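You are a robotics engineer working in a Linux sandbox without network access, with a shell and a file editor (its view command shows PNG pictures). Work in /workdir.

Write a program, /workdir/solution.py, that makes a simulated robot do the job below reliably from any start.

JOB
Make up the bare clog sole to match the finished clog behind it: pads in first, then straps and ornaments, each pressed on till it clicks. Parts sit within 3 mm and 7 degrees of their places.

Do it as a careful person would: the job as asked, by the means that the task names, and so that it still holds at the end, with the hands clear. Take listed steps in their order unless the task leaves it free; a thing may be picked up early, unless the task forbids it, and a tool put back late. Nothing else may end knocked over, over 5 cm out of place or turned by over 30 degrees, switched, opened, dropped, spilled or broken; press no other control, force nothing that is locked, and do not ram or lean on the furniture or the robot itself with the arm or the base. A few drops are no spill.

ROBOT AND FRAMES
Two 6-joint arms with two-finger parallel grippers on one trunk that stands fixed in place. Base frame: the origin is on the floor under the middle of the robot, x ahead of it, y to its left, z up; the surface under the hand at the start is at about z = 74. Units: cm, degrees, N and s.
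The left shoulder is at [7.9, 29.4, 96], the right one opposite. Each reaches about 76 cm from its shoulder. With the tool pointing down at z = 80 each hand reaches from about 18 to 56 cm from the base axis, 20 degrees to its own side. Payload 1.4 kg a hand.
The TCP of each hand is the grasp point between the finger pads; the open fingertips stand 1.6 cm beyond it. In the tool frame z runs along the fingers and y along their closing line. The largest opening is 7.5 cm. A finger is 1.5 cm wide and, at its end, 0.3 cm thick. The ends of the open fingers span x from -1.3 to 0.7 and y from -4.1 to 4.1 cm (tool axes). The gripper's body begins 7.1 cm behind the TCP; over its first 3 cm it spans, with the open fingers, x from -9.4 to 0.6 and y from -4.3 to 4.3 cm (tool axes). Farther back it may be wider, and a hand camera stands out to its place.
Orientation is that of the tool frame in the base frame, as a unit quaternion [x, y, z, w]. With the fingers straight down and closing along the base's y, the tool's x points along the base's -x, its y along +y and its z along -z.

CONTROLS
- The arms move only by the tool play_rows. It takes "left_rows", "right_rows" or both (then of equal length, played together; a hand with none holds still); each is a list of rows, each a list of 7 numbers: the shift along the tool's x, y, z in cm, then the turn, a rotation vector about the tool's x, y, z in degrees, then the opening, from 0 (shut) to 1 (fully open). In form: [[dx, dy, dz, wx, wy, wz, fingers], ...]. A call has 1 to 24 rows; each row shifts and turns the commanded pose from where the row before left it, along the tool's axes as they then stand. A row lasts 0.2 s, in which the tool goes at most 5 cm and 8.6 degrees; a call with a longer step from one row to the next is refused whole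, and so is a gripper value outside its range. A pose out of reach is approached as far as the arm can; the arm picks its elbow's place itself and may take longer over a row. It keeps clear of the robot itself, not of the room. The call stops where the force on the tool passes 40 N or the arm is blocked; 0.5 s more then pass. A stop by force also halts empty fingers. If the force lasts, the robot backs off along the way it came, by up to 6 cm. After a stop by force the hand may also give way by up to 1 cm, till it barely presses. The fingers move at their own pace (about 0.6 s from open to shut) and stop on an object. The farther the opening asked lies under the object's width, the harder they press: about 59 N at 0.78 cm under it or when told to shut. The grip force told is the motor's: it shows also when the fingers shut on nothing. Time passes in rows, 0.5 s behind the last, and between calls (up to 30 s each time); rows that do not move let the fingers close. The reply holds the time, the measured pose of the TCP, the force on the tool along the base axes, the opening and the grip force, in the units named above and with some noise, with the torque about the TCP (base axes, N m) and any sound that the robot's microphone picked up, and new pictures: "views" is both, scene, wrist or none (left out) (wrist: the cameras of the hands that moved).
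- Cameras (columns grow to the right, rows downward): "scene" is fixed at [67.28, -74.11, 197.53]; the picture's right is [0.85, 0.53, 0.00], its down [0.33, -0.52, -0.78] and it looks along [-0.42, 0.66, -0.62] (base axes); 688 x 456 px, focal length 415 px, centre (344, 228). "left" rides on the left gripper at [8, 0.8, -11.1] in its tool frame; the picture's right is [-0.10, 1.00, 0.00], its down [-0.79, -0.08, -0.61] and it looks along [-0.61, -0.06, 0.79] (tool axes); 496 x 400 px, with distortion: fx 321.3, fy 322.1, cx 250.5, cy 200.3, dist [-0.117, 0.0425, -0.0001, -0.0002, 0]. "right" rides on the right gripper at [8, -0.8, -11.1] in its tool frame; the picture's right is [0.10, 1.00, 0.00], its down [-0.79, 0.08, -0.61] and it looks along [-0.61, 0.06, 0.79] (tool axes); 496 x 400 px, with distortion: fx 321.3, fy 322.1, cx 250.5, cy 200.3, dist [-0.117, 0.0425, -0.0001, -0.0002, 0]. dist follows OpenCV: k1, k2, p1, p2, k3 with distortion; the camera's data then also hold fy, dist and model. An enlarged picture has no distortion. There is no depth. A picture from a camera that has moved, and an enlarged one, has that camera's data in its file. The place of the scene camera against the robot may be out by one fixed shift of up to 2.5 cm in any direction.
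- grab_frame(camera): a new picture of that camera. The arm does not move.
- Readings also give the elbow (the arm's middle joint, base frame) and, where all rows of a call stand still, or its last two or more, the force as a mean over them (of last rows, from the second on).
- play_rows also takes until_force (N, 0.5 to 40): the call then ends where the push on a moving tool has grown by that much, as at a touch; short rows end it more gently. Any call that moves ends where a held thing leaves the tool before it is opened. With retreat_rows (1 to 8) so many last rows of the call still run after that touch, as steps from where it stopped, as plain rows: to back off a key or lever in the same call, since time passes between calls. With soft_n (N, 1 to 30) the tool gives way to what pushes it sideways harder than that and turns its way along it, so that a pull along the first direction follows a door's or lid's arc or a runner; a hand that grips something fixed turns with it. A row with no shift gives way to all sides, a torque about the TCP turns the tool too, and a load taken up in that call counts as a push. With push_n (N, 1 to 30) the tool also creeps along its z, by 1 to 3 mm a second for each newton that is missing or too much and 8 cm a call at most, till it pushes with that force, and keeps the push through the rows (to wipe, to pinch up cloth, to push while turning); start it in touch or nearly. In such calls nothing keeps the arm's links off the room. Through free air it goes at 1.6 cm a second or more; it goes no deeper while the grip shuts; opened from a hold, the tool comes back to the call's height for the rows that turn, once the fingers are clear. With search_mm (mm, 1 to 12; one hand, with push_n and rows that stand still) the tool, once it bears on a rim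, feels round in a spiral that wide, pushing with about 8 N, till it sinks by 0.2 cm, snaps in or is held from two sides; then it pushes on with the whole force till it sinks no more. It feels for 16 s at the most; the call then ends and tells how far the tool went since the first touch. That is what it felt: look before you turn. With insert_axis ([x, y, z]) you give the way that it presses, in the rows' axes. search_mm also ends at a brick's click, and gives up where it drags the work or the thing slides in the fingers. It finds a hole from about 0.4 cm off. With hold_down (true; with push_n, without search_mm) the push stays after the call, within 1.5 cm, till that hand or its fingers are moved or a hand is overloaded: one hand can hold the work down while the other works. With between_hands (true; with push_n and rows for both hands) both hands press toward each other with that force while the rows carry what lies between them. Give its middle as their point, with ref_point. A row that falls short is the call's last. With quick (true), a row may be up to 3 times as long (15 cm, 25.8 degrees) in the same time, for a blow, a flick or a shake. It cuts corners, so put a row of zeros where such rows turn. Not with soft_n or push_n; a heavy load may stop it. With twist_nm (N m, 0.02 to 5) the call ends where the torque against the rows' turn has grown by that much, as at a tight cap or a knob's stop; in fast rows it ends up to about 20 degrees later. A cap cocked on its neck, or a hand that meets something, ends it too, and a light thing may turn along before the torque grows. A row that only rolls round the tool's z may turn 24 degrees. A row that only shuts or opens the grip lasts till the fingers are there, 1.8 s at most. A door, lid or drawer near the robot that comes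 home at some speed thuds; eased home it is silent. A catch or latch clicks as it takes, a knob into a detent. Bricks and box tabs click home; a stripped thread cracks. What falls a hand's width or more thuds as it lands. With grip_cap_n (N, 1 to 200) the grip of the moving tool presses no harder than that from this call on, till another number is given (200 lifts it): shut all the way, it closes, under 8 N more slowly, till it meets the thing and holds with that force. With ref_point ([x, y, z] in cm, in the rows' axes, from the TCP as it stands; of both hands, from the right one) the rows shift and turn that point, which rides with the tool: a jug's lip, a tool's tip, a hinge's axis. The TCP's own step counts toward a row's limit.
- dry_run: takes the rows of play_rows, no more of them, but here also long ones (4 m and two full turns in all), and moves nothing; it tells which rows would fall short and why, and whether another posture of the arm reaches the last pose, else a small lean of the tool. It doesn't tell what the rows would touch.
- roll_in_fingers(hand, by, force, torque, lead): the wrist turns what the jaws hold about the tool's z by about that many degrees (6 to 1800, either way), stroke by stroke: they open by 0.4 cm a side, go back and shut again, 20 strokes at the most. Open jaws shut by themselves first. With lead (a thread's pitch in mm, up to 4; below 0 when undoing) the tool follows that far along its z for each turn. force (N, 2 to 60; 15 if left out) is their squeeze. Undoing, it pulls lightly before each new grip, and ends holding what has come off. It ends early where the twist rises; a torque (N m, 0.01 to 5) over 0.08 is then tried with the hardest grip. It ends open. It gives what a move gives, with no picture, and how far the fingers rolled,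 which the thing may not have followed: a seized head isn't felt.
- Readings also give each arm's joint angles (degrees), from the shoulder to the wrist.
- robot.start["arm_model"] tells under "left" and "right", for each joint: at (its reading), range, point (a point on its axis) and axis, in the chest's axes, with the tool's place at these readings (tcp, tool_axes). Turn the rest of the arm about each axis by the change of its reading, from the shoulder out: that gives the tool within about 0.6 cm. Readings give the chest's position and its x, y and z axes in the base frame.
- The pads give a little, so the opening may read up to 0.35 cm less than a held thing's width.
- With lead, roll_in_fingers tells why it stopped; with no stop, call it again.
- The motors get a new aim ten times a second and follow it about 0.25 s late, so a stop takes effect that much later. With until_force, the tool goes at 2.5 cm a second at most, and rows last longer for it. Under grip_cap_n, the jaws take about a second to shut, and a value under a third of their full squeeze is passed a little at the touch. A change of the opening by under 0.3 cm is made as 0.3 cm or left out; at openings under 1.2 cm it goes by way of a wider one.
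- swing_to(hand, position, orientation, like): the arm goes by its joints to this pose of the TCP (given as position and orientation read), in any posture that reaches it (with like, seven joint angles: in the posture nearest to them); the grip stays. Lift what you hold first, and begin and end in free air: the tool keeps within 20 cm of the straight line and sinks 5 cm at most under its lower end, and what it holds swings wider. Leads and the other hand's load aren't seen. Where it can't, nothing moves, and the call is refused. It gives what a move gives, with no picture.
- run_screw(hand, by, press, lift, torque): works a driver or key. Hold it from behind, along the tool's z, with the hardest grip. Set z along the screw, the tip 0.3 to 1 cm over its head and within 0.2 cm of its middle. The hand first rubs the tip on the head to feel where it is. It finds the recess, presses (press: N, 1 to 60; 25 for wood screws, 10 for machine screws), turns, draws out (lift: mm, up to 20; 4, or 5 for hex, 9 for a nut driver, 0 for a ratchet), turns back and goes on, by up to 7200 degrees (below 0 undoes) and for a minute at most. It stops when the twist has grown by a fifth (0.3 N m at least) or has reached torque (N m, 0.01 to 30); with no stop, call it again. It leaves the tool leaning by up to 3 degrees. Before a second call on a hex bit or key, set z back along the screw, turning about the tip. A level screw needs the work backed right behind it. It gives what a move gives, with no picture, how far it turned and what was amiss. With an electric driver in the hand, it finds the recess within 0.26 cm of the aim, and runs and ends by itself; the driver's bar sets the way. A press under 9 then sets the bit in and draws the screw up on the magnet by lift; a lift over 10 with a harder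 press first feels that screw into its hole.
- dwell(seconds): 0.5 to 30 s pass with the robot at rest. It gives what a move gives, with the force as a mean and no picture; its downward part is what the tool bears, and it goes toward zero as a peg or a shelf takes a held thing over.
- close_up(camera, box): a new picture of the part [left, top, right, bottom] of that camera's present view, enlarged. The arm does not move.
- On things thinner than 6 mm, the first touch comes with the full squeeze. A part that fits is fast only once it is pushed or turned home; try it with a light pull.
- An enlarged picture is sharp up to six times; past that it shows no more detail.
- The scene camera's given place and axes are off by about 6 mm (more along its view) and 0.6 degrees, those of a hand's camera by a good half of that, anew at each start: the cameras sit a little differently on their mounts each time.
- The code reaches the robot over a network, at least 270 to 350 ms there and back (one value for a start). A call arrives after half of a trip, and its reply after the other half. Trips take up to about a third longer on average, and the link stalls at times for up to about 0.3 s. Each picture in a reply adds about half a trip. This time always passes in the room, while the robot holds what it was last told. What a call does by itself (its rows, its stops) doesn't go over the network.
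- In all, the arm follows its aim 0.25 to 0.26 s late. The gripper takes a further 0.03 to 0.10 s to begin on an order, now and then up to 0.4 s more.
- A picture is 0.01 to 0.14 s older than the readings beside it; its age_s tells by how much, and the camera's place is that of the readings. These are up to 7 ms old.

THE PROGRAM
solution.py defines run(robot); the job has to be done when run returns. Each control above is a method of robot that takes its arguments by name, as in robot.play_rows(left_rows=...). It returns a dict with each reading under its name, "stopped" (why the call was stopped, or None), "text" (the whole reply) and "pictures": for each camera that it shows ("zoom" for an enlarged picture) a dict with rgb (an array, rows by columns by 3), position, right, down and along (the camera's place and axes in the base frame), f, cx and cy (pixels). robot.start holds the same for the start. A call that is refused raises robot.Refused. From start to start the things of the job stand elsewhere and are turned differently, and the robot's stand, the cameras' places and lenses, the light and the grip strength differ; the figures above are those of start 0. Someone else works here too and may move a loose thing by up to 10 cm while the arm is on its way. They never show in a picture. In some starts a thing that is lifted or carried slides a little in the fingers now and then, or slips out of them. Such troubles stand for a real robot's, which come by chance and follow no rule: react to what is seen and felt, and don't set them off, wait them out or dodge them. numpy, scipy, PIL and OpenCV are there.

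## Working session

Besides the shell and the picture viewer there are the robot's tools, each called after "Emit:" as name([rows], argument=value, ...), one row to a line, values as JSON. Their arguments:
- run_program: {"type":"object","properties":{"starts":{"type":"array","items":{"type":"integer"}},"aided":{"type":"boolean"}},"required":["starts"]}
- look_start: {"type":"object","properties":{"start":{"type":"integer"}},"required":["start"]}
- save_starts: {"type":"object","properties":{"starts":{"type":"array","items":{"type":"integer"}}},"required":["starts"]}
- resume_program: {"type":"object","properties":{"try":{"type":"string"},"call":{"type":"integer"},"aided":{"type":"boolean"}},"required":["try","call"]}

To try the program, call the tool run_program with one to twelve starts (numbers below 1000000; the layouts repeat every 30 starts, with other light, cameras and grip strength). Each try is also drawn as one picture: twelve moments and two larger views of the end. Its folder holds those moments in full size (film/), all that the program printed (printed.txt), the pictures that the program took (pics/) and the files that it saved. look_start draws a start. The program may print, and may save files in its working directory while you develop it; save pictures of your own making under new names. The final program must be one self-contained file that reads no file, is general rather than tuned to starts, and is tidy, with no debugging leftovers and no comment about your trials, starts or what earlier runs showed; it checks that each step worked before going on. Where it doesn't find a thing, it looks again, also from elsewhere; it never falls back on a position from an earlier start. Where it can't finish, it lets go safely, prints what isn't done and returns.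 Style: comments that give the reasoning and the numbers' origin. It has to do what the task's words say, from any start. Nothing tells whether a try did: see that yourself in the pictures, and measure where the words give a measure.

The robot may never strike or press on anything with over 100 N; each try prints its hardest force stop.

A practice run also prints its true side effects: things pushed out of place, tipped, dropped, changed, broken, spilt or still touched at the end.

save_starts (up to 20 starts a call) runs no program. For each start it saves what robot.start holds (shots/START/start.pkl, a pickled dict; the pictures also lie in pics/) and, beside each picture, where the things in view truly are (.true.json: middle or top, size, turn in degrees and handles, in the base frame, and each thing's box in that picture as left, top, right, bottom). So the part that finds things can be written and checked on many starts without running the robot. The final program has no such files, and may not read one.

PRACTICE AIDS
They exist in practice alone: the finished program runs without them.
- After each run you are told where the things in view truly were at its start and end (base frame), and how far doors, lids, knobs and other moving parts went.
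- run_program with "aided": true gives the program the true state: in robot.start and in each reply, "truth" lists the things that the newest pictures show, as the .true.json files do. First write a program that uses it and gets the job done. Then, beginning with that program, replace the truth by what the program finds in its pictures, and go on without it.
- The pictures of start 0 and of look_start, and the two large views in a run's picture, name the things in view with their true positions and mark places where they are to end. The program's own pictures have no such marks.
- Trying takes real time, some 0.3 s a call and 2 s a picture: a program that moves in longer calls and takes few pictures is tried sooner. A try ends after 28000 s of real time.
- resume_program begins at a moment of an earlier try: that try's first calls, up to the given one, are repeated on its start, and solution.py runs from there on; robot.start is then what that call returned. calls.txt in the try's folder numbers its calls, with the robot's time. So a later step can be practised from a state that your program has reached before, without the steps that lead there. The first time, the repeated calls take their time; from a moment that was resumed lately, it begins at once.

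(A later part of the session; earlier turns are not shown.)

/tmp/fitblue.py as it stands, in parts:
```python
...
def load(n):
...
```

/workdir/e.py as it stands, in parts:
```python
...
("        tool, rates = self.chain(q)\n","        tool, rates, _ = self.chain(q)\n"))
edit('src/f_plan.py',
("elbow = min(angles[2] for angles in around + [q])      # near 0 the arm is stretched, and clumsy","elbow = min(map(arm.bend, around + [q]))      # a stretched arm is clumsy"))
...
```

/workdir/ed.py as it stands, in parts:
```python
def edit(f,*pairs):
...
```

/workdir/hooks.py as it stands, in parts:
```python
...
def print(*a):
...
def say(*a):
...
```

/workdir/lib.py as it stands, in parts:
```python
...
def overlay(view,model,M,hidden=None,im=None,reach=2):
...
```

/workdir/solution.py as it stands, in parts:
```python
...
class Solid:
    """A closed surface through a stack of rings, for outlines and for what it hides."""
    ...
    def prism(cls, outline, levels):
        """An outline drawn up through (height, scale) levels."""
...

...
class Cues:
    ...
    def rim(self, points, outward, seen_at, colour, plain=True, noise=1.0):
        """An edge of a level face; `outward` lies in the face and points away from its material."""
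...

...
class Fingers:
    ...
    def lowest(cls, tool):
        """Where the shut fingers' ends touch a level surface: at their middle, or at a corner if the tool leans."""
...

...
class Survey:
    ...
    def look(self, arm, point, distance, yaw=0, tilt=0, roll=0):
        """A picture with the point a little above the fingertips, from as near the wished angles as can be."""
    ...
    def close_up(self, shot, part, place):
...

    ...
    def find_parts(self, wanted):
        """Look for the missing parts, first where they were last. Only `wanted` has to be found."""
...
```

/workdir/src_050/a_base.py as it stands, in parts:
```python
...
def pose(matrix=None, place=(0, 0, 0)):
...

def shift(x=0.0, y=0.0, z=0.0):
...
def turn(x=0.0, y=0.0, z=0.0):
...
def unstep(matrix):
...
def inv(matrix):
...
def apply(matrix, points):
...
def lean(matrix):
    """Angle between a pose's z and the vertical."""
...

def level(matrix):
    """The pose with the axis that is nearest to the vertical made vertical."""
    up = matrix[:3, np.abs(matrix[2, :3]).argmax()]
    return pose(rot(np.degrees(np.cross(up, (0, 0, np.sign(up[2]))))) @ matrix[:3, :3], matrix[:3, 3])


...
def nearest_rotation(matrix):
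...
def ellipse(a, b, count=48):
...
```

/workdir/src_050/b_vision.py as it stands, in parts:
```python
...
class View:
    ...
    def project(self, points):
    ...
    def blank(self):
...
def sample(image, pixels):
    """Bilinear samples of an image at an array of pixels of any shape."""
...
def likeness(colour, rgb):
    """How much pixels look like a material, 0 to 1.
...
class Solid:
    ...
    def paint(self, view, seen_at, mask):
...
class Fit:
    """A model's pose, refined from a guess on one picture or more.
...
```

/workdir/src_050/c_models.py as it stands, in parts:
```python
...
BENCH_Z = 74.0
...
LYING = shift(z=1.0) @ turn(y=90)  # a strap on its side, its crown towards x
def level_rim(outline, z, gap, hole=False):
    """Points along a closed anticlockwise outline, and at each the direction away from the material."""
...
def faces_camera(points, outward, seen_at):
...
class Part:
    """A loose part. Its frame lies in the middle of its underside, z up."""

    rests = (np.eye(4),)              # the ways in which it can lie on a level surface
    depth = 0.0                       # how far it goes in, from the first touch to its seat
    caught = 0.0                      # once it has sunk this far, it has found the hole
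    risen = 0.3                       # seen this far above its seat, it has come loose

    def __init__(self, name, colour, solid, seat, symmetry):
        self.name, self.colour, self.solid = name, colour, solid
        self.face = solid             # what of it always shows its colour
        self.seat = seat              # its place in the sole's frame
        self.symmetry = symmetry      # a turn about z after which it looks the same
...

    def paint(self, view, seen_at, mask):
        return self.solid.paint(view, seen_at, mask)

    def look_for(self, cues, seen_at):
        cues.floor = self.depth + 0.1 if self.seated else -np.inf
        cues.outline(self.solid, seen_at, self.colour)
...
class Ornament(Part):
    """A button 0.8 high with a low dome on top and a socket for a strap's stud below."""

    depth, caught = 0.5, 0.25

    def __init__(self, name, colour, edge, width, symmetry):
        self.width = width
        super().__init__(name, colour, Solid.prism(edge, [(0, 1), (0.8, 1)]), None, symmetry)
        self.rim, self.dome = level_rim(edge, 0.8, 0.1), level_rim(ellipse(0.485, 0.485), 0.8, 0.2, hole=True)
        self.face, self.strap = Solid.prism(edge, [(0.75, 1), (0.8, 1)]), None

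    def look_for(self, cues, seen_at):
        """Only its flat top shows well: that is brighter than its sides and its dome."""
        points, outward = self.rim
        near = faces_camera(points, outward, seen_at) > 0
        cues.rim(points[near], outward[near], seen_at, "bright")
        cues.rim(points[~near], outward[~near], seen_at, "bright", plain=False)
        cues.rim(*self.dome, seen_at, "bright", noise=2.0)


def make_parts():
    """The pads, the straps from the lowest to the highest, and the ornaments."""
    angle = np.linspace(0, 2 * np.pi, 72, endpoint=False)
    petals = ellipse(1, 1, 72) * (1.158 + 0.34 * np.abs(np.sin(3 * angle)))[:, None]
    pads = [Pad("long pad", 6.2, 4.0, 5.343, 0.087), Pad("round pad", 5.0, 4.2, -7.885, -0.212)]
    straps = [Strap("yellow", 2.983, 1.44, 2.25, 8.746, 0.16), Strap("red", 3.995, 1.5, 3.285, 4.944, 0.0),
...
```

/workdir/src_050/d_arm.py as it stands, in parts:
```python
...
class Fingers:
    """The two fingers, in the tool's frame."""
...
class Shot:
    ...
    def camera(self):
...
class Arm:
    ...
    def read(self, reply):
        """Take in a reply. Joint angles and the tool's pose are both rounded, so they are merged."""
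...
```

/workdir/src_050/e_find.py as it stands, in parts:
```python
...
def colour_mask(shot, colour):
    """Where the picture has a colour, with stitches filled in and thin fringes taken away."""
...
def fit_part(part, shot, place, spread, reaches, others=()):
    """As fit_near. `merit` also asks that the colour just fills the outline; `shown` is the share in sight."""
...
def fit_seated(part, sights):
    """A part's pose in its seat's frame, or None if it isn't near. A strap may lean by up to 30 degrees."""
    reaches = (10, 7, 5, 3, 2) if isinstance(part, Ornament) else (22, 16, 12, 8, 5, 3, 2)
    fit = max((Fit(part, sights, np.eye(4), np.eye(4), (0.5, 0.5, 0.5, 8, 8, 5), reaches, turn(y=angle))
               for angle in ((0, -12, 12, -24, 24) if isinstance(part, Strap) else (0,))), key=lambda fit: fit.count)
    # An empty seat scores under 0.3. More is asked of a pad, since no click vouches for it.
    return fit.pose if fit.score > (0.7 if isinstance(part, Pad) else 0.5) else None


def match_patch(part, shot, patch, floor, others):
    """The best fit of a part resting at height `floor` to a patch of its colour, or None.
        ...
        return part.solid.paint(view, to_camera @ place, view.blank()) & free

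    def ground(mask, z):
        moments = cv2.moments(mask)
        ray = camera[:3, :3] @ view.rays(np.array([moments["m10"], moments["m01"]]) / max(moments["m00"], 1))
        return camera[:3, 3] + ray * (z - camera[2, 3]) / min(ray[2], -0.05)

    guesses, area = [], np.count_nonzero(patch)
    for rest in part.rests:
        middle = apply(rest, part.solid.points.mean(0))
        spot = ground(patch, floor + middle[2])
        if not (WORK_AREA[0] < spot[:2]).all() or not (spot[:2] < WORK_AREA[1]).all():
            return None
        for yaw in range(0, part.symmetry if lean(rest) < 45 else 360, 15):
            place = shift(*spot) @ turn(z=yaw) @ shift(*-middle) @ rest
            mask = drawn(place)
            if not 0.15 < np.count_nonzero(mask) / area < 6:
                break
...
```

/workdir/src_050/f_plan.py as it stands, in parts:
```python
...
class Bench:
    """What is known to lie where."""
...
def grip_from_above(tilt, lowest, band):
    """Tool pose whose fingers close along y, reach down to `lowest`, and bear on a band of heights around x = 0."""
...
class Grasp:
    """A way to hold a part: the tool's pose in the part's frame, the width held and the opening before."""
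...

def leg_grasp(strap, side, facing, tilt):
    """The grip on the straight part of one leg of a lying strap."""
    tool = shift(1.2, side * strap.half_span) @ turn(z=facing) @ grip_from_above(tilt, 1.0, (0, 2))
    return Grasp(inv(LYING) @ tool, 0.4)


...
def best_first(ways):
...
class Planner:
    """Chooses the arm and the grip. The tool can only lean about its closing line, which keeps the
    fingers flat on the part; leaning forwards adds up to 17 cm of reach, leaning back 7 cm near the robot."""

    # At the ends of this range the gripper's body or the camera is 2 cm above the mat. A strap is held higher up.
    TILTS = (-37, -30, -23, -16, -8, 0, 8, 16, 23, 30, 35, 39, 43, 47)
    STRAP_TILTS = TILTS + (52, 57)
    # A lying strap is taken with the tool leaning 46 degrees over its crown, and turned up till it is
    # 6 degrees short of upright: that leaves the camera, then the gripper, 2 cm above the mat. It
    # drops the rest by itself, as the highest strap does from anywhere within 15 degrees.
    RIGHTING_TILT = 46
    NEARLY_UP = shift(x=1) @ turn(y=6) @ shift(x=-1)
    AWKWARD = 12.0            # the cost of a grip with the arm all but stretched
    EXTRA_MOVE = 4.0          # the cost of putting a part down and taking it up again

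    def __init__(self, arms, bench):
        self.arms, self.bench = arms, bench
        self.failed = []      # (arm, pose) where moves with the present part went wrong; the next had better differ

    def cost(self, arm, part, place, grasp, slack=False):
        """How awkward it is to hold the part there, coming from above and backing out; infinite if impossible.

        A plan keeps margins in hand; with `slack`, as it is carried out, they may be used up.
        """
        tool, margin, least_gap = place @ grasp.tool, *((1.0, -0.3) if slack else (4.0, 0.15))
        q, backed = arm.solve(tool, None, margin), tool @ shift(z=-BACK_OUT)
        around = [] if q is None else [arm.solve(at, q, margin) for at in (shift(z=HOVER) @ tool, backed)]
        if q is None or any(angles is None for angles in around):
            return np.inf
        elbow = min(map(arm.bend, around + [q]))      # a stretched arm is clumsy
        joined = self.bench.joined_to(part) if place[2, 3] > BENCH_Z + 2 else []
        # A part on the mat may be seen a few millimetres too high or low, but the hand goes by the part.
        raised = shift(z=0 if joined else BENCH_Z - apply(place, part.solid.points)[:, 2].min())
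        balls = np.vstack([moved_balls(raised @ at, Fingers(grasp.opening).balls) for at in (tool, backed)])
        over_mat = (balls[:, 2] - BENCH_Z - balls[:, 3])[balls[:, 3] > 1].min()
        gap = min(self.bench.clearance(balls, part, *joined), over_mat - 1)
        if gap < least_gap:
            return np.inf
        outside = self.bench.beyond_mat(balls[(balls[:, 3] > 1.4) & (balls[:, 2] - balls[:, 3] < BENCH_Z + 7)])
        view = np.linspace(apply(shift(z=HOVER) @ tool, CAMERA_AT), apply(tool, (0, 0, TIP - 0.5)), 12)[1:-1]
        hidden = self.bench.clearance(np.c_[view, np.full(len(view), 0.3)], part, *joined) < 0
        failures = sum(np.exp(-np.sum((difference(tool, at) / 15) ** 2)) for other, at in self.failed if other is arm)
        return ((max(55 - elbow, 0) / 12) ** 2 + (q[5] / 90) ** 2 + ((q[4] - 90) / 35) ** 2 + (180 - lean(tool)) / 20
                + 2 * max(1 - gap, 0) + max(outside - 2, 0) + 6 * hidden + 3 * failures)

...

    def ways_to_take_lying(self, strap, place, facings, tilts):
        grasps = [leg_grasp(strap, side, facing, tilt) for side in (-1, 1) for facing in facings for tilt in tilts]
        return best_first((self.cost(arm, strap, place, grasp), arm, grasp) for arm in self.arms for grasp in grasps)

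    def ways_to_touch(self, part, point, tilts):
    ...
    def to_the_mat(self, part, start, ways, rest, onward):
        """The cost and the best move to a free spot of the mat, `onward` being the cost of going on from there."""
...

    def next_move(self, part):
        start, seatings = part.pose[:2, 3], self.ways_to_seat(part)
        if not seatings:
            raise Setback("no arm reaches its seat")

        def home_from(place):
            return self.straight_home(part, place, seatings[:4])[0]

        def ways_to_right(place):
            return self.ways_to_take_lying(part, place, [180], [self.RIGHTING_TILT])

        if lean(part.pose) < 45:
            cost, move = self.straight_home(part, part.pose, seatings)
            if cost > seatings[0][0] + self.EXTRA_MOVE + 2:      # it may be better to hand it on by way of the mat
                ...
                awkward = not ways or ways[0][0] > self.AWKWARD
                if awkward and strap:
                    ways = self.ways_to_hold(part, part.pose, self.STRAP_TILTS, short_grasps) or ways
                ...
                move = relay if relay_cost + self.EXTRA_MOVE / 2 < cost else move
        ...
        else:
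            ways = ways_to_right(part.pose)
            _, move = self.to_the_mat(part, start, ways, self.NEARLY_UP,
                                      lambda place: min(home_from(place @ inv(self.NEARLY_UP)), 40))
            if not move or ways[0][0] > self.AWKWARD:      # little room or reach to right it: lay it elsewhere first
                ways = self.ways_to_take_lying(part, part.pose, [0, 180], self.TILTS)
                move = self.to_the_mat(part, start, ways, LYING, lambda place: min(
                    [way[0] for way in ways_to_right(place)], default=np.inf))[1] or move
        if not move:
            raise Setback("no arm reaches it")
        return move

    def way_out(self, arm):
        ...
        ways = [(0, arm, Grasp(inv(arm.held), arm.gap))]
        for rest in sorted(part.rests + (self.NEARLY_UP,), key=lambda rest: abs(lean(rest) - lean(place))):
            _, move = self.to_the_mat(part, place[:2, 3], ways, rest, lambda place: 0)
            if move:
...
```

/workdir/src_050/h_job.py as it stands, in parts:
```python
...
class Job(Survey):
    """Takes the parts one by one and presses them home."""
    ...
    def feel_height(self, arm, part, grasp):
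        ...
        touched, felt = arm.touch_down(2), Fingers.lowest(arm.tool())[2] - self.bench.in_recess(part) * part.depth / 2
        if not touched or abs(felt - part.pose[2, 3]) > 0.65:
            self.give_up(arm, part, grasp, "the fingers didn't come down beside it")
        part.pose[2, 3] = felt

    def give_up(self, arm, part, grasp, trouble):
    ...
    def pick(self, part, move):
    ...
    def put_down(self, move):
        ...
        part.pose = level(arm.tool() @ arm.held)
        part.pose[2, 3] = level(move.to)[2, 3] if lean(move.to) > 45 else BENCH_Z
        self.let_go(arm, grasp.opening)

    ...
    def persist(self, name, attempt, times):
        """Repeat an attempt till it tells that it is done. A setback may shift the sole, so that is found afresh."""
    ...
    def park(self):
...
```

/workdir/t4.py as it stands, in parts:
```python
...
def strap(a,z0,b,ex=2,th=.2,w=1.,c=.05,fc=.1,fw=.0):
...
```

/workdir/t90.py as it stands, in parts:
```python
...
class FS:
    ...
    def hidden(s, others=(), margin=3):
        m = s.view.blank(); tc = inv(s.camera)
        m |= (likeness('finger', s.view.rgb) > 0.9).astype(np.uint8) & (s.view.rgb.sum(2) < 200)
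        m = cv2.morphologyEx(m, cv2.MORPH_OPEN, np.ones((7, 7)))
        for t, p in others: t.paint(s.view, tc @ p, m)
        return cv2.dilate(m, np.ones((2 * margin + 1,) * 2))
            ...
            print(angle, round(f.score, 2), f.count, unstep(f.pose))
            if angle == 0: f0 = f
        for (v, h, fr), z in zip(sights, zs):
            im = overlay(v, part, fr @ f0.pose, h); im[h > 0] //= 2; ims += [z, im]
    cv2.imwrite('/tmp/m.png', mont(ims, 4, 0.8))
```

View /tmp/m.png

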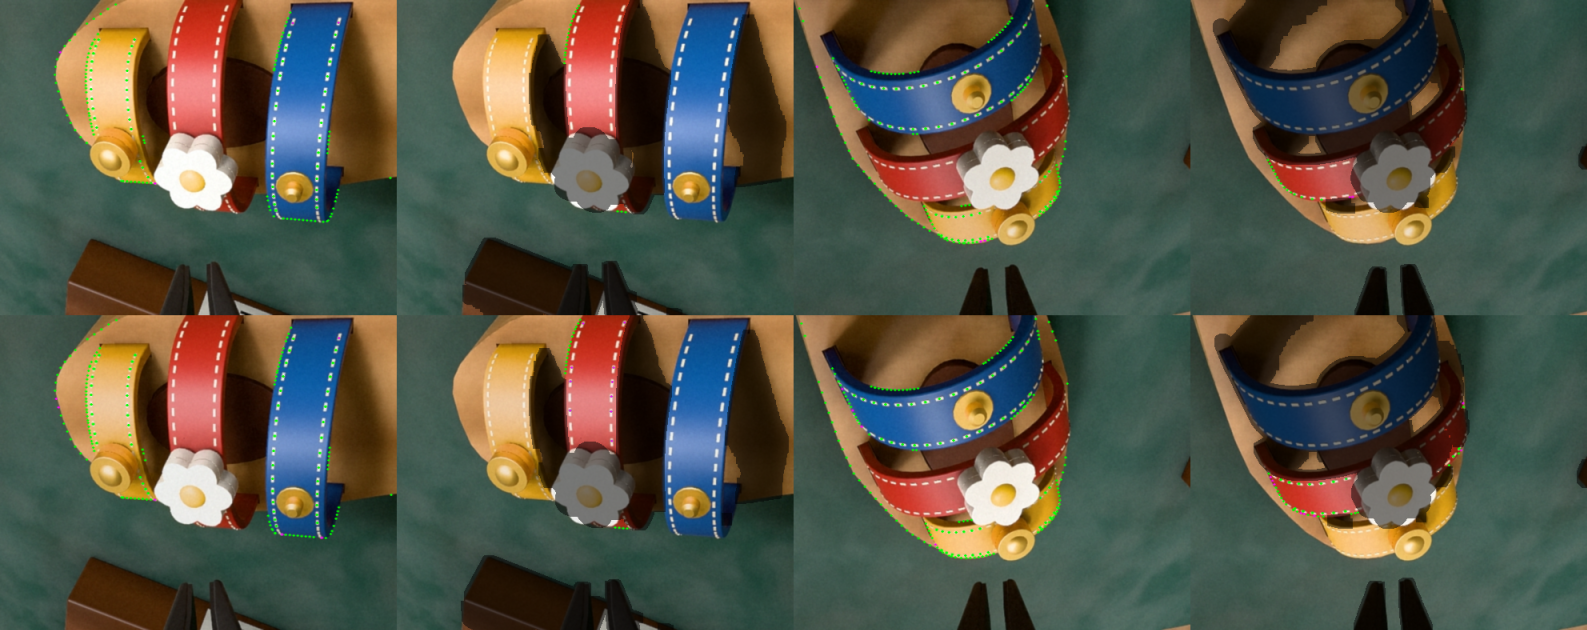

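```bash
cd /workdir; python3 - <<'EOF'
s=open('t90.py').read()
s=s.replace("""        m |= (likeness('finger', s.view.rgb) > 0.9).astype(np.uint8) & (s.view.rgb.sum(2) < 200)
        m = cv2.morphologyEx(m, cv2.MORPH_OPEN, np.ones((7, 7)))
""","""        mount = pose(nearest_rotation(np.transpose([[-0.10, 1.00, 0.00], [-0.79, -0.08, -0.61], [-0.61, -0.06, 0.79]])), (8, .8, -11.1))
        Fingers(0.5).paint(s.view, inv(mount), m)
""")
s=s.replace("""            if angle == 0: f0 = f
""","""            if angle == 0: f0 = f
        for reaches in ((4, 3, 2), (6, 4, 3, 2), (8, 5, 3, 2)):
            f = Fit(part, sights, np.eye(4), np.eye(4), (0.5, 0.5, 0.5, 8, 8, 5), reaches)
            print(reaches, round(f.score, 2), f.count, unstep(f.pose))
            if reaches == (4, 3, 2): f1 = f
""")
s=s.replace("ims += [z, im]","ims += [im, overlay(v, part, fr @ f1.pose, h)]")
open('t90.py','w').write(s)
EOF
python3 t90.py
```

```text
703 0.8442211055276382 [53.217  7.859 76.557] -68.0342015452842
  wo 0.8875 142 [53.218  7.858 76.554] -68.02883995196825
  zoom 0.8625 276 [53.22   7.893 76.581] -68.25290553101509
['flower ornament']
706 0.9559748427672956 [53.294  7.886 76.564] -68.28490237970811
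  wo 0.9528301886792453 101 [53.283  7.899 76.588] -68.23894045154667
  zoom 0.9298245614035088 318 [53.342  7.839 76.542] -68.38223262179993
['blue strap', 'flower ornament']
0 0.48 134 [-0.043  0.05  -0.051  1.669  0.851  0.338]
-12 0.41 113 [ 0.065  0.163 -0.226  3.393  1.205  1.482]
12 0.48 136 [-0.037  0.053 -0.053  1.651  0.795  0.32 ]
-24 0.34 84 [-1.625 -0.114  0.019 -5.104 -1.629 -0.981]
24 0.19 54 [  0.343  -0.236   0.036 -11.223  14.762  11.794]
(4, 3, 2) 0.88 249 [-0.014  0.02   0.01   0.309  0.091  0.42 ]
(6, 4, 3, 2) 0.88 252 [-0.012  0.018  0.009  0.286  0.08   0.395]
(8, 5, 3, 2) 0.88 252 [-0.011  0.016  0.008  0.259  0.069  0.378]
709 0.8121827411167513 [53.206  7.866 76.531] -68.07741187539168
  wo 0.9090909090909091 150 [53.207  7.87  76.524] -68.07963967639624
  zoom 0.8761609907120743 283 [53.206  7.893 76.578] -68.26592079233546
['flower ornament']
712 0.9135802469135802 [53.321  7.903 76.602] -68.2971756420992
  wo 0.9357798165137615 102 [53.303  7.919 76.62 ] -68.14407310098332
  zoom 0.9384164222873901 320 [53.372  7.85  76.575] -68.36345288218823
['blue strap', 'flower ornament']
0 0.68 190 [-0.01   0.004  0.011  0.182  0.058  0.192]
-12 0.62 171 [-0.014  0.008 -0.002  0.257  0.239  0.173]
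12 0.4 108 [ 0.062  0.185 -0.174  5.477  0.811  1.725]
-24 0.34 86 [-1.638 -0.091 -0.009 -3.751 -1.156 -1.04 ]
24 0.22 63 [ 0.04  -0.21   0.044 -9.268 21.547 11.456]
(4, 3, 2) 0.87 249 [-0.005  0.016  0.004  0.275  0.052  0.333]
(6, 4, 3, 2) 0.88 250 [-0.005  0.016  0.004  0.275  0.054  0.333]
(8, 5, 3, 2) 0.86 240 [-0.006  0.017  0.006  0.295  0.066  0.331]
```

View /tmp/m.png

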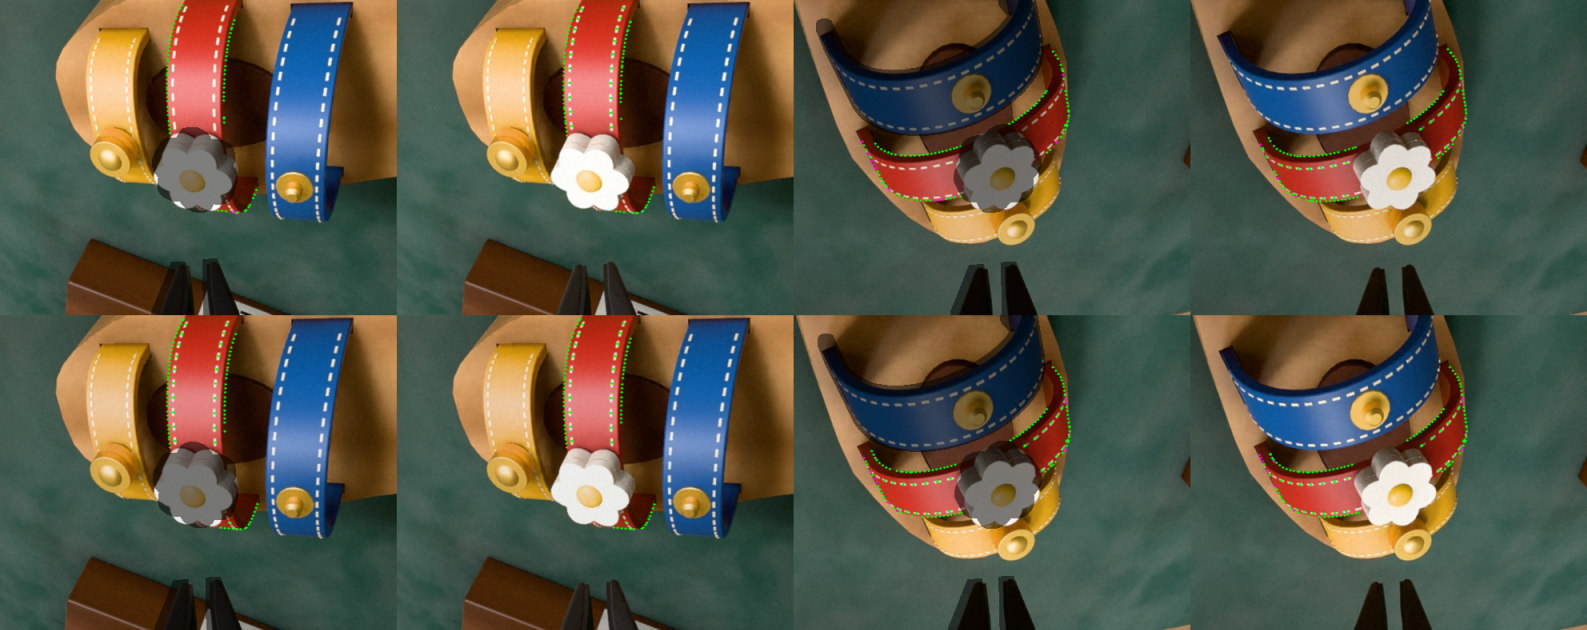

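```bash
cd /workdir; cat replay.py; ls -d src_*| tr '\n' ' '; nproc; cat t81.py | head -30
```

```text
"""python3 replay.py RUN  : run the current src offline on the recorded replies; import for DEV.fits / show()"""
exec(open('/workdir/lib.py').read())
for _f in('dev.py','hooks.py'): exec(compile(open('/workdir/'+_f).read(),_f,'exec'),globals())
class End(BaseException): pass
def dec(r): return {**r,'pictures':{k:{**p,'rgb':cv2.imdecode(p['rgb'],1)} for k,p in r['pictures'].items()}}
class Fake:
    class Refused(Exception): pass
    def __init__(s,run,upto): s.R=pickle.load(open(f'/workdir/runs/{run}/replies.pkl','rb')); s.start=dec(s.R[0][2]); s.i=0; s.upto=upto
    def __getattr__(s,name):
        def call(**kw):
            s.i+=1
            if s.i>=len(s.R) or s.i>s.upto: raise End
            if s.R[s.i][0]!=name: print('DIVERGED at',s.i,name,s.R[s.i][0]); raise End
            return dec(s.R[s.i][2])
        return call
def replay(r,upto=1e9):
    DEV.replay=True
    try: run(Fake(r,upto))
    except End: pass
def show(calls,out='v/a.png',cols=3,scale=1,best=True):
    ims=[];labs=[]
    for n in calls:
        F=[f for f in DEV.fits if f[0]==n]
        if not F:
            ims.append(bgr(list(DEV.replies[n][2]['pictures'].values())[0]['rgb']));labs.append(n);continue
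        im=bgr(F[0][2].view.rgb); by={}
        for f in F:
            k=id(f[1]) if best else id(f)
            if k not in by or f[3].count>=by[k][3].count*.9: by[k]=f
        for _,thing,shot,f,hid in by.values(): overlay(shot.view,thing,f.pose,hid,im)
        ims.append(im); labs.append('%d '%n+' '.join('%.2f'%f[3].score for f in by.values()))
    cv2.imwrite(out,mont(ims,cols,scale,labs))
if __name__=='__main__':
    calls=[int(c) for c in sys.argv[2:]]
    if calls:
        import io,contextlib
        with contextlib.redirect_stdout(io.StringIO()): replay(sys.argv[1],max(calls))
        show(calls)
    else: replay(sys.argv[1])
src_021 src_024 src_026 src_028 src_030 src_033 src_034 src_036 src_048 src_049 src_050 2
# lateral lead / force during feel_in of an episode
import pickle,sys,re,numpy as np
from scipy.spatial.transform import Rotation as Ro
np.set_printoptions(suppress=True,linewidth=200,precision=2)
run,a,b=sys.argv[1],int(sys.argv[2]),int(sys.argv[3]); ev=int(sys.argv[4]) if len(sys.argv)>4 else 1
R=pickle.load(open('runs/%s/replies.pkl'%run,'rb')); L=open('runs/%s/log.txt'%run).read().split('\n')
k=0
for l in L:
    m=re.match(r'\[(\d+) \d+s\] (.*)',l)
    if not m or not a<=int(m.group(1))<=b: continue
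    n,t=int(m.group(1)),m.group(2).strip()
    if t.startswith('off'):
        k+=1
        if k%ev: continue
        i=n
        while R[i][0]!='play_rows': i-=1
        side='left' if 'left_rows' in R[i][1] else 'right'; d=R[i][2]
        print(n,re.sub(r' +',' ',t)[:22],'F',d[side+'_wrist_force'],'p',d[side+'_position'])
    elif t.startswith(('PRESS','IN','PRINT','MOVE')): print(n,t[:100])
    elif t.startswith('held') and k%(3*ev)==0: print(n,'   held',t[t.find('vs truth'):][:30])
    elif t.startswith('sole') and k%(3*ev)==0: print(n,'   ',t[:30],t[t.find('vs truth'):][:30])
```

```bash
cd /workdir; cat > t91.py <<'EOF'
# collect zooms of ornaments lying on the mat, with a fitted pose
from t90 import *
import glob
b = Bench(); out = []
class FS2(FS):
    def hidden(s, others=(), margin=3): return s.view.blank()
for run in sys.argv[2:]:
    for f in sorted(glob.glob('/workdir/runs/%s/pics/*_zoom.png' % run)):
        im = cv2.imread(f)[::4, ::4, ::-1].astype(np.float32)
        mat = likeness('mat', im) > .5
        if mat.mean() < .55 or mat[47:53, 59:65].mean() > .2: continue
        if mat[40:60, 20:38].mean() < .8 or mat[40:60, 86:104].mean() < .8: continue
        s = FS2(f[:-4])
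        if s.camera[2, 3] > 110: continue
        for part in b.ornaments[1:]:
            fits = [match_patch(part, s, colour_mask(s, part.colour), BENCH_Z, [])] if colour_mask(s, part.colour).sum() > 2000 else []
            if fits and fits[0]:
                fit = fit_part(part, s, fits[0].place, (1, 1, 3, 10), (12, 8, 5, 3, 2))
                if fit.merit > .4: out.append((f, part.name, fit.pose, fit.score, fit.merit))
    print(run, len(out), flush=True)
pickle.dump(out, open(sys.argv[1], 'wb'))
EOF
(python3 t91.py /tmp/o1.pkl $(ls runs | grep '^051') > /tmp/o1.txt 2>&1 &) ; timeout 550 python3 t91.py /tmp/o2.pkl $(ls runs | grep '^04[89]') | tail -3; tail -3 /tmp/o1.txt
```

```text
049_start284 103
049_start293 112
049_start295 118
051_start316 102
051_start318 109
051_start319 115
```

```bash
cd /workdir; cat > t92.py <<'EOF'
from t90 import *
O = pickle.load(open('/tmp/o1.pkl', 'rb')) + pickle.load(open('/tmp/o2.pkl', 'rb'))
def contrast(view, M, r, z=0.8, d=0.035):
    a, b = (sample(view.rgb, view.project(apply(M, np.c_[ellipse(k, k), np.full(48, z)]))) for k in (r - d, r + d))
    return np.linalg.norm(a - b, axis=1)
rs = np.arange(.25, .6, .025); res = []
for f, name, M, score, merit in O:
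    s = FS(f[:-4]); prof = np.array([np.median(contrast(s.view, M, r)) for r in rs])
    fl = '308' in f and int(f.split('/')[-1].split('_')[0]) > 740
    res.append((fl, name, f, prof, score, merit))
for fl in (False, True):
    for name in ('brass ornament', 'flower ornament'):
        P = np.array([r[3] for r in res if r[0] == fl and r[1] == name])
        if len(P): print(fl, name, len(P), np.median(P, 0).round(0), 'score', np.percentile([r[4] for r in res if r[0] == fl and r[1] == name], [0, 5, 50]))
print(rs)
for fl in (False, True):
    R = sorted((np.log(r[3][2:6].max() / r[3][8:12].max()), r[2][-32:], r[1], round(r[4], 2)) for r in res if r[0] == fl)
    print(fl); [print('  ', x) for x in (R[:6] if fl else R[-6:])]
EOF
python3 t92.py
```

```text
False brass ornament 98 [22. 24. 28. 29. 31. 31. 30. 27. 22. 59. 92. 74. 15.  4.] score [0.58  0.797 0.899]
False flower ornament 102 [  9.  11.  12.  13.  13.  13.  14.  16.  50. 114. 128.  87.  25.   7.] score [0.699 0.956 0.985]
True brass ornament 33 [ 8.  9. 25. 50. 47. 20.  4.  2.  2.  2.  2.  2.  2.  2.] score [0.783 0.783 0.783]
[0.25  0.275 0.3   0.325 0.35  0.375 0.4   0.425 0.45  0.475 0.5   0.525 0.55  0.575]
False
   (np.float32(-0.20466685), 's/051_start312/pics/582_zoom.png', 'brass ornament', 0.81)
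   (np.float32(-0.1760398), 's/051_start309/pics/092_zoom.png', 'brass ornament', 0.9)
   (np.float32(-0.16262761), 's/051_start306/pics/116_zoom.png', 'brass ornament', 1.0)
   (np.float32(0.12733285), 's/049_start293/pics/587_zoom.png', 'brass ornament', 0.78)
   (np.float32(0.2055245), 's/051_start303/pics/596_zoom.png', 'brass ornament', 0.86)
   (np.float32(0.27224427), 's/048_start261/pics/801_zoom.png', 'brass ornament', 0.58)
True
   (np.float32(1.700104), '/051_start308/pics/3280_zoom.png', 'brass ornament', 0.81)
   (np.float32(2.0477567), '/051_start308/pics/1349_zoom.png', 'brass ornament', 0.78)
   (np.float32(2.0950546), 's/051_start308/pics/904_zoom.png', 'brass ornament', 0.78)
   (np.float32(2.1146445), '/051_start308/pics/1201_zoom.png', 'brass ornament', 0.8)
   (np.float32(2.4212363), '/051_start308/pics/2083_zoom.png', 'brass ornament', 0.78)
   (np.float32(2.5075397), '/051_start308/pics/2691_zoom.png', 'brass ornament', 0.78)
```

```bash
cd /workdir; cat > /tmp/e1.py <<'EOF'
import sys; sys.path.insert(0, '/workdir')
from ed import edit
edit('src/c_models.py',
('''    rests = (np.eye(4),)              # the ways in which it can lie on a level surface
''', '''    rests = (np.eye(4),)              # the ways in which it can lie on a level surface, a quarter turn apart
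'''),
('''    def paint(self, view, seen_at, mask):
        return self.solid.paint(view, seen_at, mask)

    def look_for(self, cues, seen_at):
        cues.floor =''', '''    def lowest(self, place):
        return apply(place, self.solid.points)[:, 2].min()

    def paint(self, view, seen_at, mask):
        return self.solid.paint(view, seen_at, mask)

    def look_for(self, cues, seen_at):
        cues.floor ='''),
('''    depth, caught = 0.5, 0.25

    def __init__(self, name, colour, edge, width, symmetry):
        self.width = width
        super().__init__(name, colour, Solid.prism(edge, [(0, 1), (0.8, 1)]), None, symmetry)
        self.rim, self.dome = level_rim(edge, 0.8, 0.1), level_rim(ellipse(0.485, 0.485), 0.8, 0.2, hole=True)
        self.face, self.strap = Solid.prism(edge, [(0.75, 1), (0.8, 1)]), None

    def look_for(self, cues, seen_at):
        """Only its flat top shows well: that is brighter than its sides and its dome."""
        points, outward = self.rim
        near = faces_camera(points, outward, seen_at) > 0
        cues.rim(points[near], outward[near], seen_at, "bright")
        cues.rim(points[~near], outward[~near], seen_at, "bright", plain=False)
        cues.rim(*self.dome, seen_at, "bright", noise=2.0)
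''', '''    depth, caught = 0.5, 0.25
    DOME, SOCKET = 0.485, 0.335                # their radii
    OVER = shift(z=0.8) @ turn(x=180)          # swaps its two faces

    def __init__(self, name, colour, edge, width, symmetry):
        self.width = width
        super().__init__(name, colour, Solid.prism(edge, [(0, 1), (0.8, 1)]), None, symmetry)
        self.rests = (np.eye(4), shift(z=width / 2) @ turn(y=90), shift(z=0.8) @ turn(y=180))
        self.rim, self.dome = level_rim(edge, 0.8, 0.1), level_rim(ellipse(self.DOME, self.DOME), 0.8, 0.2, hole=True)
        self.face, self.strap = Solid.prism(edge, [(0.75, 1), (0.8, 1)]), None

    def look_for(self, cues, seen_at):
        """Only its flat top shows well: that is brighter than its sides and its dome."""
        points, outward = self.rim
        if inv(seen_at)[2, 3] > 0.4:
            cues.rim(*self.dome, seen_at, "bright", noise=2.0)
        else:
            points = points * (1, 1, 0)
        near = faces_camera(points, outward, seen_at) > 0
        cues.rim(points[near], outward[near], seen_at, "bright")
        cues.rim(points[~near], outward[~near], seen_at, "bright", plain=False)
'''))
edit('src/f_plan.py',
('''def leg_grasp(strap, side, facing, tilt):
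    """The grip on the straight part of one leg of a lying strap."""
    tool = shift(1.2, side * strap.half_span) @ turn(z=facing) @ grip_from_above(tilt, 1.0, (0, 2))
    return Grasp(inv(LYING) @ tool, 0.4)
''', '''def lying_grasps(part, turns, facing, tilt):
    """Grips on a part that lies so many quarter turns from upright: on a strap's legs, or across an ornament."""
    rest = part.rests[turns]
    if isinstance(part, Strap):
        tool = turn(z=facing) @ grip_from_above(tilt, 1.0, (0, 2))
        return [Grasp(inv(rest) @ shift(1.2, side * part.half_span) @ tool, 0.4) for side in (-1, 1)]
    x, _, z = apply(rest, (0, 0, part.height / 2))
    tool = shift(x) @ turn(z=facing) @ grip_from_above(tilt, max(z - 0.5, 0.15), (z - 0.4, z + 0.4))
    return [Grasp(inv(rest) @ tool, np.ptp(part.solid.points[:, 1]))]
'''),
('''    # A lying strap is taken with the tool leaning 46 degrees over its crown, and turned up till it is
    # 6 degrees short of upright: that leaves the camera, then the gripper, 2 cm above the mat. It
    # drops the rest by itself, as the highest strap does from anywhere within 15 degrees.
''', '''    # A lying part is taken with the tool leaning 46 degrees over its top, and turned up by 6 degrees less
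    # than a quarter turn: that leaves the camera, then the gripper, 2 cm above the mat. It drops the
    # rest by itself, as the highest strap does from anywhere within 15 degrees.
'''),
('''BENCH_Z - apply(place, part.solid.points)[:, 2].min())''', '''BENCH_Z - part.lowest(place))'''),
('''    def ways_to_take_lying(self, strap, place, facings, tilts):
        grasps = [leg_grasp(strap, side, facing, tilt) for side in (-1, 1) for facing in facings for tilt in tilts]
        return best_first((self.cost(arm, strap, place, grasp), arm, grasp) for arm in self.arms for grasp in grasps)
''', '''    def ways_to_take_lying(self, part, place, facings=(180,), tilts=(RIGHTING_TILT,)):
        grasps = [grasp for facing in facings for tilt in tilts
                  for grasp in lying_grasps(part, quarter_turns(place), facing, tilt)]
        return best_first((self.cost(arm, part, place, grasp), arm, grasp) for arm in self.arms for grasp in grasps)
'''),
('''    def next_move(self, part):
''', '''    def way_to_right(self, part, home_from):
        """A move that takes a lying part a quarter turn nearer to upright, or to where that is easier."""
        def least(ways):
            return ways[0][0] if ways else np.inf

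        def onward(place):
            return least(self.ways_to_take_lying(part, place)) if quarter_turns(place) else home_from(place)

        def any_ways(place):
            return self.ways_to_take_lying(part, place, (0, 180), self.TILTS)

        turns, start = quarter_turns(part.pose), part.pose[:2, 3]
        if turns == 2:      # upside down, it can be tipped towards any of its like-looking sides
            part.pose = min((part.pose @ turn(z=spin) for spin in range(0, 360, part.symmetry)),
                            key=lambda place: min(onward(place), self.AWKWARD + least(any_ways(place))))
        ways, rest = self.ways_to_take_lying(part, part.pose), part.rests[turns - 1]
        tipped = self.NEARLY_UP @ rest
        _, move = self.to_the_mat(part, start, ways, tipped, lambda place: min(onward(place @ inv(tipped) @ rest), 40))
        if not move or least(ways) > self.AWKWARD:      # little room or reach to right it: lay it elsewhere first
            move = self.to_the_mat(part, start, any_ways(part.pose), part.rests[turns], onward)[1] or move
        return move

    def next_move(self, part):
'''),
('''        def ways_to_right(place):
            return self.ways_to_take_lying(part, place, [180], [self.RIGHTING_TILT])

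        if lean(part.pose) < 45:
''', '''        if quarter_turns(part.pose):
            move = self.way_to_right(part, home_from)
        else:
'''),
('''        else:
            ways = ways_to_right(part.pose)
            _, move = self.to_the_mat(part, start, ways, self.NEARLY_UP,
                                      lambda place: min(home_from(place @ inv(self.NEARLY_UP)), 40))
            if not move or ways[0][0] > self.AWKWARD:      # little room or reach to right it: lay it elsewhere first
                ways = self.ways_to_take_lying(part, part.pose, [0, 180], self.TILTS)
                move = self.to_the_mat(part, start, ways, LYING, lambda place: min(
                    [way[0] for way in ways_to_right(place)], default=np.inf))[1] or move
''', ''),
('''        for rest in sorted(part.rests + (self.NEARLY_UP,), key=lambda rest: abs(lean(rest) - lean(place))):
''', '''        rests = [tip @ rest for rest in part.rests for tip in (np.eye(4), self.NEARLY_UP)]
        for rest in sorted(rests, key=lambda rest: abs(lean(rest) - lean(place))):
'''))
edit('src/a_base.py',
('''def level(matrix):
''', '''def quarter_turns(matrix):
    """0 for a thing that is upright, 1 on its side, 2 upside down."""
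    return round(lean(matrix) / 90)


def level(matrix):
'''))
edit('src/e_find.py',
('''    reaches = (10, 7, 5, 3, 2) if isinstance(part, Ornament) else (22, 16, 12, 8, 5, 3, 2)
    fit = max((Fit(part, sights, np.eye(4), np.eye(4), (0.5, 0.5, 0.5, 8, 8, 5), reaches, turn(y=angle))
               for angle in ((0, -12, 12, -24, 24) if isinstance(part, Strap) else (0,))), key=lambda fit: fit.count)
''', '''    reaches = (10, 7, 5, 3, 2) if isinstance(part, Ornament) else (22, 16, 12, 8, 5, 3, 2)
    # A wide search may be drawn off by the neighbours' edges, so a narrow one starts from the seat too.
    starts = [(reaches[-3:], 0)] + [(reaches, angle) for angle in (0, -12, 12, -24, 24)[:5 if isinstance(part, Strap) else 1]]
    fit = max((Fit(part, sights, np.eye(4), np.eye(4), (0.5, 0.5, 0.5, 8, 8, 5), reach, turn(y=angle))
               for reach, angle in starts), key=lambda fit: fit.count)
'''),
('''    for rest in part.rests:
''', '''    for rest in part.rests[:1 if isinstance(part, Ornament) else 2]:
'''))
edit('src/h_job.py',
('''        if not touched or abs(felt - part.pose[2, 3]) > 0.65:
            self.give_up(arm, part, grasp, "the fingers didn't come down beside it")
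        part.pose[2, 3] = felt
''', '''        if not touched or abs(felt - part.lowest(part.pose)) > 0.65:
            self.give_up(arm, part, grasp, "the fingers didn't come down beside it")
        part.pose[2, 3] += felt - part.lowest(part.pose)
'''),
('''        part.pose[2, 3] = level(move.to)[2, 3] if lean(move.to) > 45 else BENCH_Z
''', '''        part.pose[2, 3] += BENCH_Z - part.lowest(part.pose)
'''))
EOF
python3 /tmp/e1.py; cat > x21.py <<'EOF'
# experiment: stand ornaments on edge and photograph them
def _run(robot):
    job = Job(robot); b = job.bench
    job.persist("The calibration", job.calibrate, 4)
    job.persist("The pattern", job.read_pattern, 4)
    for o in b.ornaments: job.find_parts(o)
    for o in b.ornaments[1:]:
        o.pose = o.pose @ o.OVER
        for _ in range(3):
            move = job.planner.next_move(o); job.pick(o, move); job.put_down(move)
            if quarter_turns(o.pose) == 1: break
        say('ONEDGE', o.name, o.pose.round(3).tolist())
        for arm in job.arms:
            for yaw, tilt, dist in ((0, 0, 32), (60, 0, 27), (-60, 0, 27), (0, 40, 20), (70, 30, 20), (-70, -20, 20)):
                shot = job.look(arm, o.pose[:3, 3], dist, yaw, tilt)
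                if shot: job.close_up(shot, o, o.pose); say('PIC', o.name)
    job.park()
EOF
./build.sh dev; cat x21.py >> solution.py
```

```text
(no output)
```

Emit:
run_program(starts=[0,1], aided=true)

```text
start 0: the program ran to its end; ended at 269 s after 130 calls; force stops 0; side effects: none; picture: runs/052_start0/film.png
truly, at the start (base frame, cm): bare clog sole middle [45.8, 13.5, 75.7], turned -10.0 degrees; round clog pad middle [58.7, -0.8, 74.4], turned -137.0 degrees; long clog pad middle [46.4, -9.4, 74.4], turned -95.0 degrees; yellow clog strap middle [55.4, 28.0, 76.2], turned -60.0 degrees; brass ornament middle [43.0, 3.9, 74.4], turned -127.0 degrees; red clog strap middle [44.7, 34.5, 76.8], turned -86.0 degrees; flower ornament middle [37.0, 2.9, 74.4], turned -54.0 degrees; blue clog strap middle [41.3, 27.6, 77.4], turned -69.0 degrees; brass ornament middle [39.5, -7.8, 74.4], turned -108.0 degrees; knob rose middle [49.3, -37.0, 74.4], turned -90.0 degrees; finished clog middle [72.8, 15.5, 82.8], turned -90.0 degrees; keyhole shield middle [48.8, -43.0, 74.4], turned -90.0 degrees; pattern riser middle [72.8, 15.5, 76.0], turned -90.0 degrees
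truly, at the end (base frame, cm): bare clog sole middle [45.8, 13.5, 75.7], turned -10.0 degrees; round clog pad middle [58.7, -0.8, 74.4], turned -137.0 degrees; long clog pad middle [46.4, -9.4, 74.4], turned -95.0 degrees; yellow clog strap middle [55.4, 28.0, 76.2], turned -60.0 degrees; red clog strap middle [44.7, 34.5, 76.8], turned -86.0 degrees; blue clog strap middle [41.3, 27.6, 77.4], turned -69.0 degrees; brass ornament middle [33.8, -13.1, 74.4], turned -103.0 degrees; knob rose middle [49.3, -37.0, 74.4], turned -90.0 degrees; keyhole shield middle [48.8, -43.0, 74.4], turned -90.0 degrees; latch follower middle [49.3, -49.2, 75.1], turned -90.0 degrees; latch bolt middle [55.4, -44.3, 74.9], turned -90.0 degrees; finished clog middle [72.8, 15.5, 82.8], turned -90.0 degrees; pattern riser middle [72.8, 15.5, 76.0], turned -90.0 degrees; snib slide middle [67.0, -38.7, 75.0], turned -90.0 degrees; dead bolt middle [61.3, -45.8, 75.2], turned -90.0 degrees
[130] EXC pick(o, move); job.put_down(move)
                                     ~~~~~~~~^^^^^^^^^
  File "solution.py", line 1873, in pick
    self.come_over(part, move)
    ~~~~~~~~~~~~~~^^^^^^^^^^^^
  File "solution.py", line 2215, in new
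    r = old(*a, **k)
  File "solution.py", line 1853, in come_over
    self.sight(part, self.descend(arm, part, part.pose, grasp), part.pose)
    ~~~~~~~~~~^^^^^^^^^^^^^^^^^^^^^^^^^^^^^^^^^^^^^^^^^^^^^^^^^^^^^^^^^^^^
  File "solution.py", line 1796, in sight
    raise Setback("it was not where it had been seen")
<run_path>.Setback: it was not where it had been seen

[130] cpu 21

start 1: the program ran to its end; ended at 573 s after 302 calls; force stops 0; side effects: none; picture: runs/052_start1/film.png
truly, at the start (base frame, cm): bare clog sole middle [47.3, 17.7, 75.7], turned 84.0 degrees; round clog pad middle [37.1, 7.6, 74.4], turned -87.0 degrees; long clog pad middle [30.4, 4.1, 74.4], turned -77.0 degrees; yellow clog strap middle [58.3, 35.0, 76.2], turned -113.0 degrees; brass ornament middle [30.7, 18.0, 74.4], turned -82.0 degrees; red clog strap middle [49.7, 43.5, 76.8], turned -51.0 degrees; flower ornament middle [41.3, 1.1, 74.4], turned 4.0 degrees; blue clog strap middle [37.7, 37.7, 77.4], turned -121.0 degrees; brass ornament middle [36.1, 0.5, 74.4], turned -118.0 degrees; finished clog middle [67.8, 15.5, 82.8], turned -90.0 degrees; red tape gun middle [45.7, 59.2, 76.9], turned 5.0 degrees; pattern riser middle [67.8, 15.5, 76.0], turned -90.0 degrees
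truly, at the end (base frame, cm): bare clog sole middle [47.3, 17.7, 75.7], turned 84.0 degrees; round clog pad middle [37.1, 7.6, 74.4], turned -87.0 degrees; long clog pad middle [30.4, 4.1, 74.4], turned -77.0 degrees; yellow clog strap middle [58.3, 35.0, 76.2], turned -113.0 degrees; red clog strap middle [49.7, 43.5, 76.8], turned -51.0 degrees; flower ornament middle [43.1, -11.7, 75.4], turned -151.0 degrees; blue clog strap middle [37.7, 37.7, 77.4], turned -121.0 degrees; brass ornament middle [36.1, -3.8, 74.4], turned -114.0 degrees; keyhole shield middle [43.8, -43.0, 74.4], turned -90.0 degrees; knob rose middle [44.3, -37.0, 74.4], turned -90.0 degrees; latch follower middle [44.3, -49.2, 75.1], turned -90.0 degrees; latch bolt middle [50.4, -44.3, 74.9], turned -90.0 degrees; red tape gun middle [45.7, 59.2, 76.9], turned 5.0 degrees; dead bolt middle [56.3, -45.8, 75.2], turned -90.0 degrees; snib slide middle [62.0, -38.7, 75.0], turned -90.0 degrees
[302] cpu 36
```

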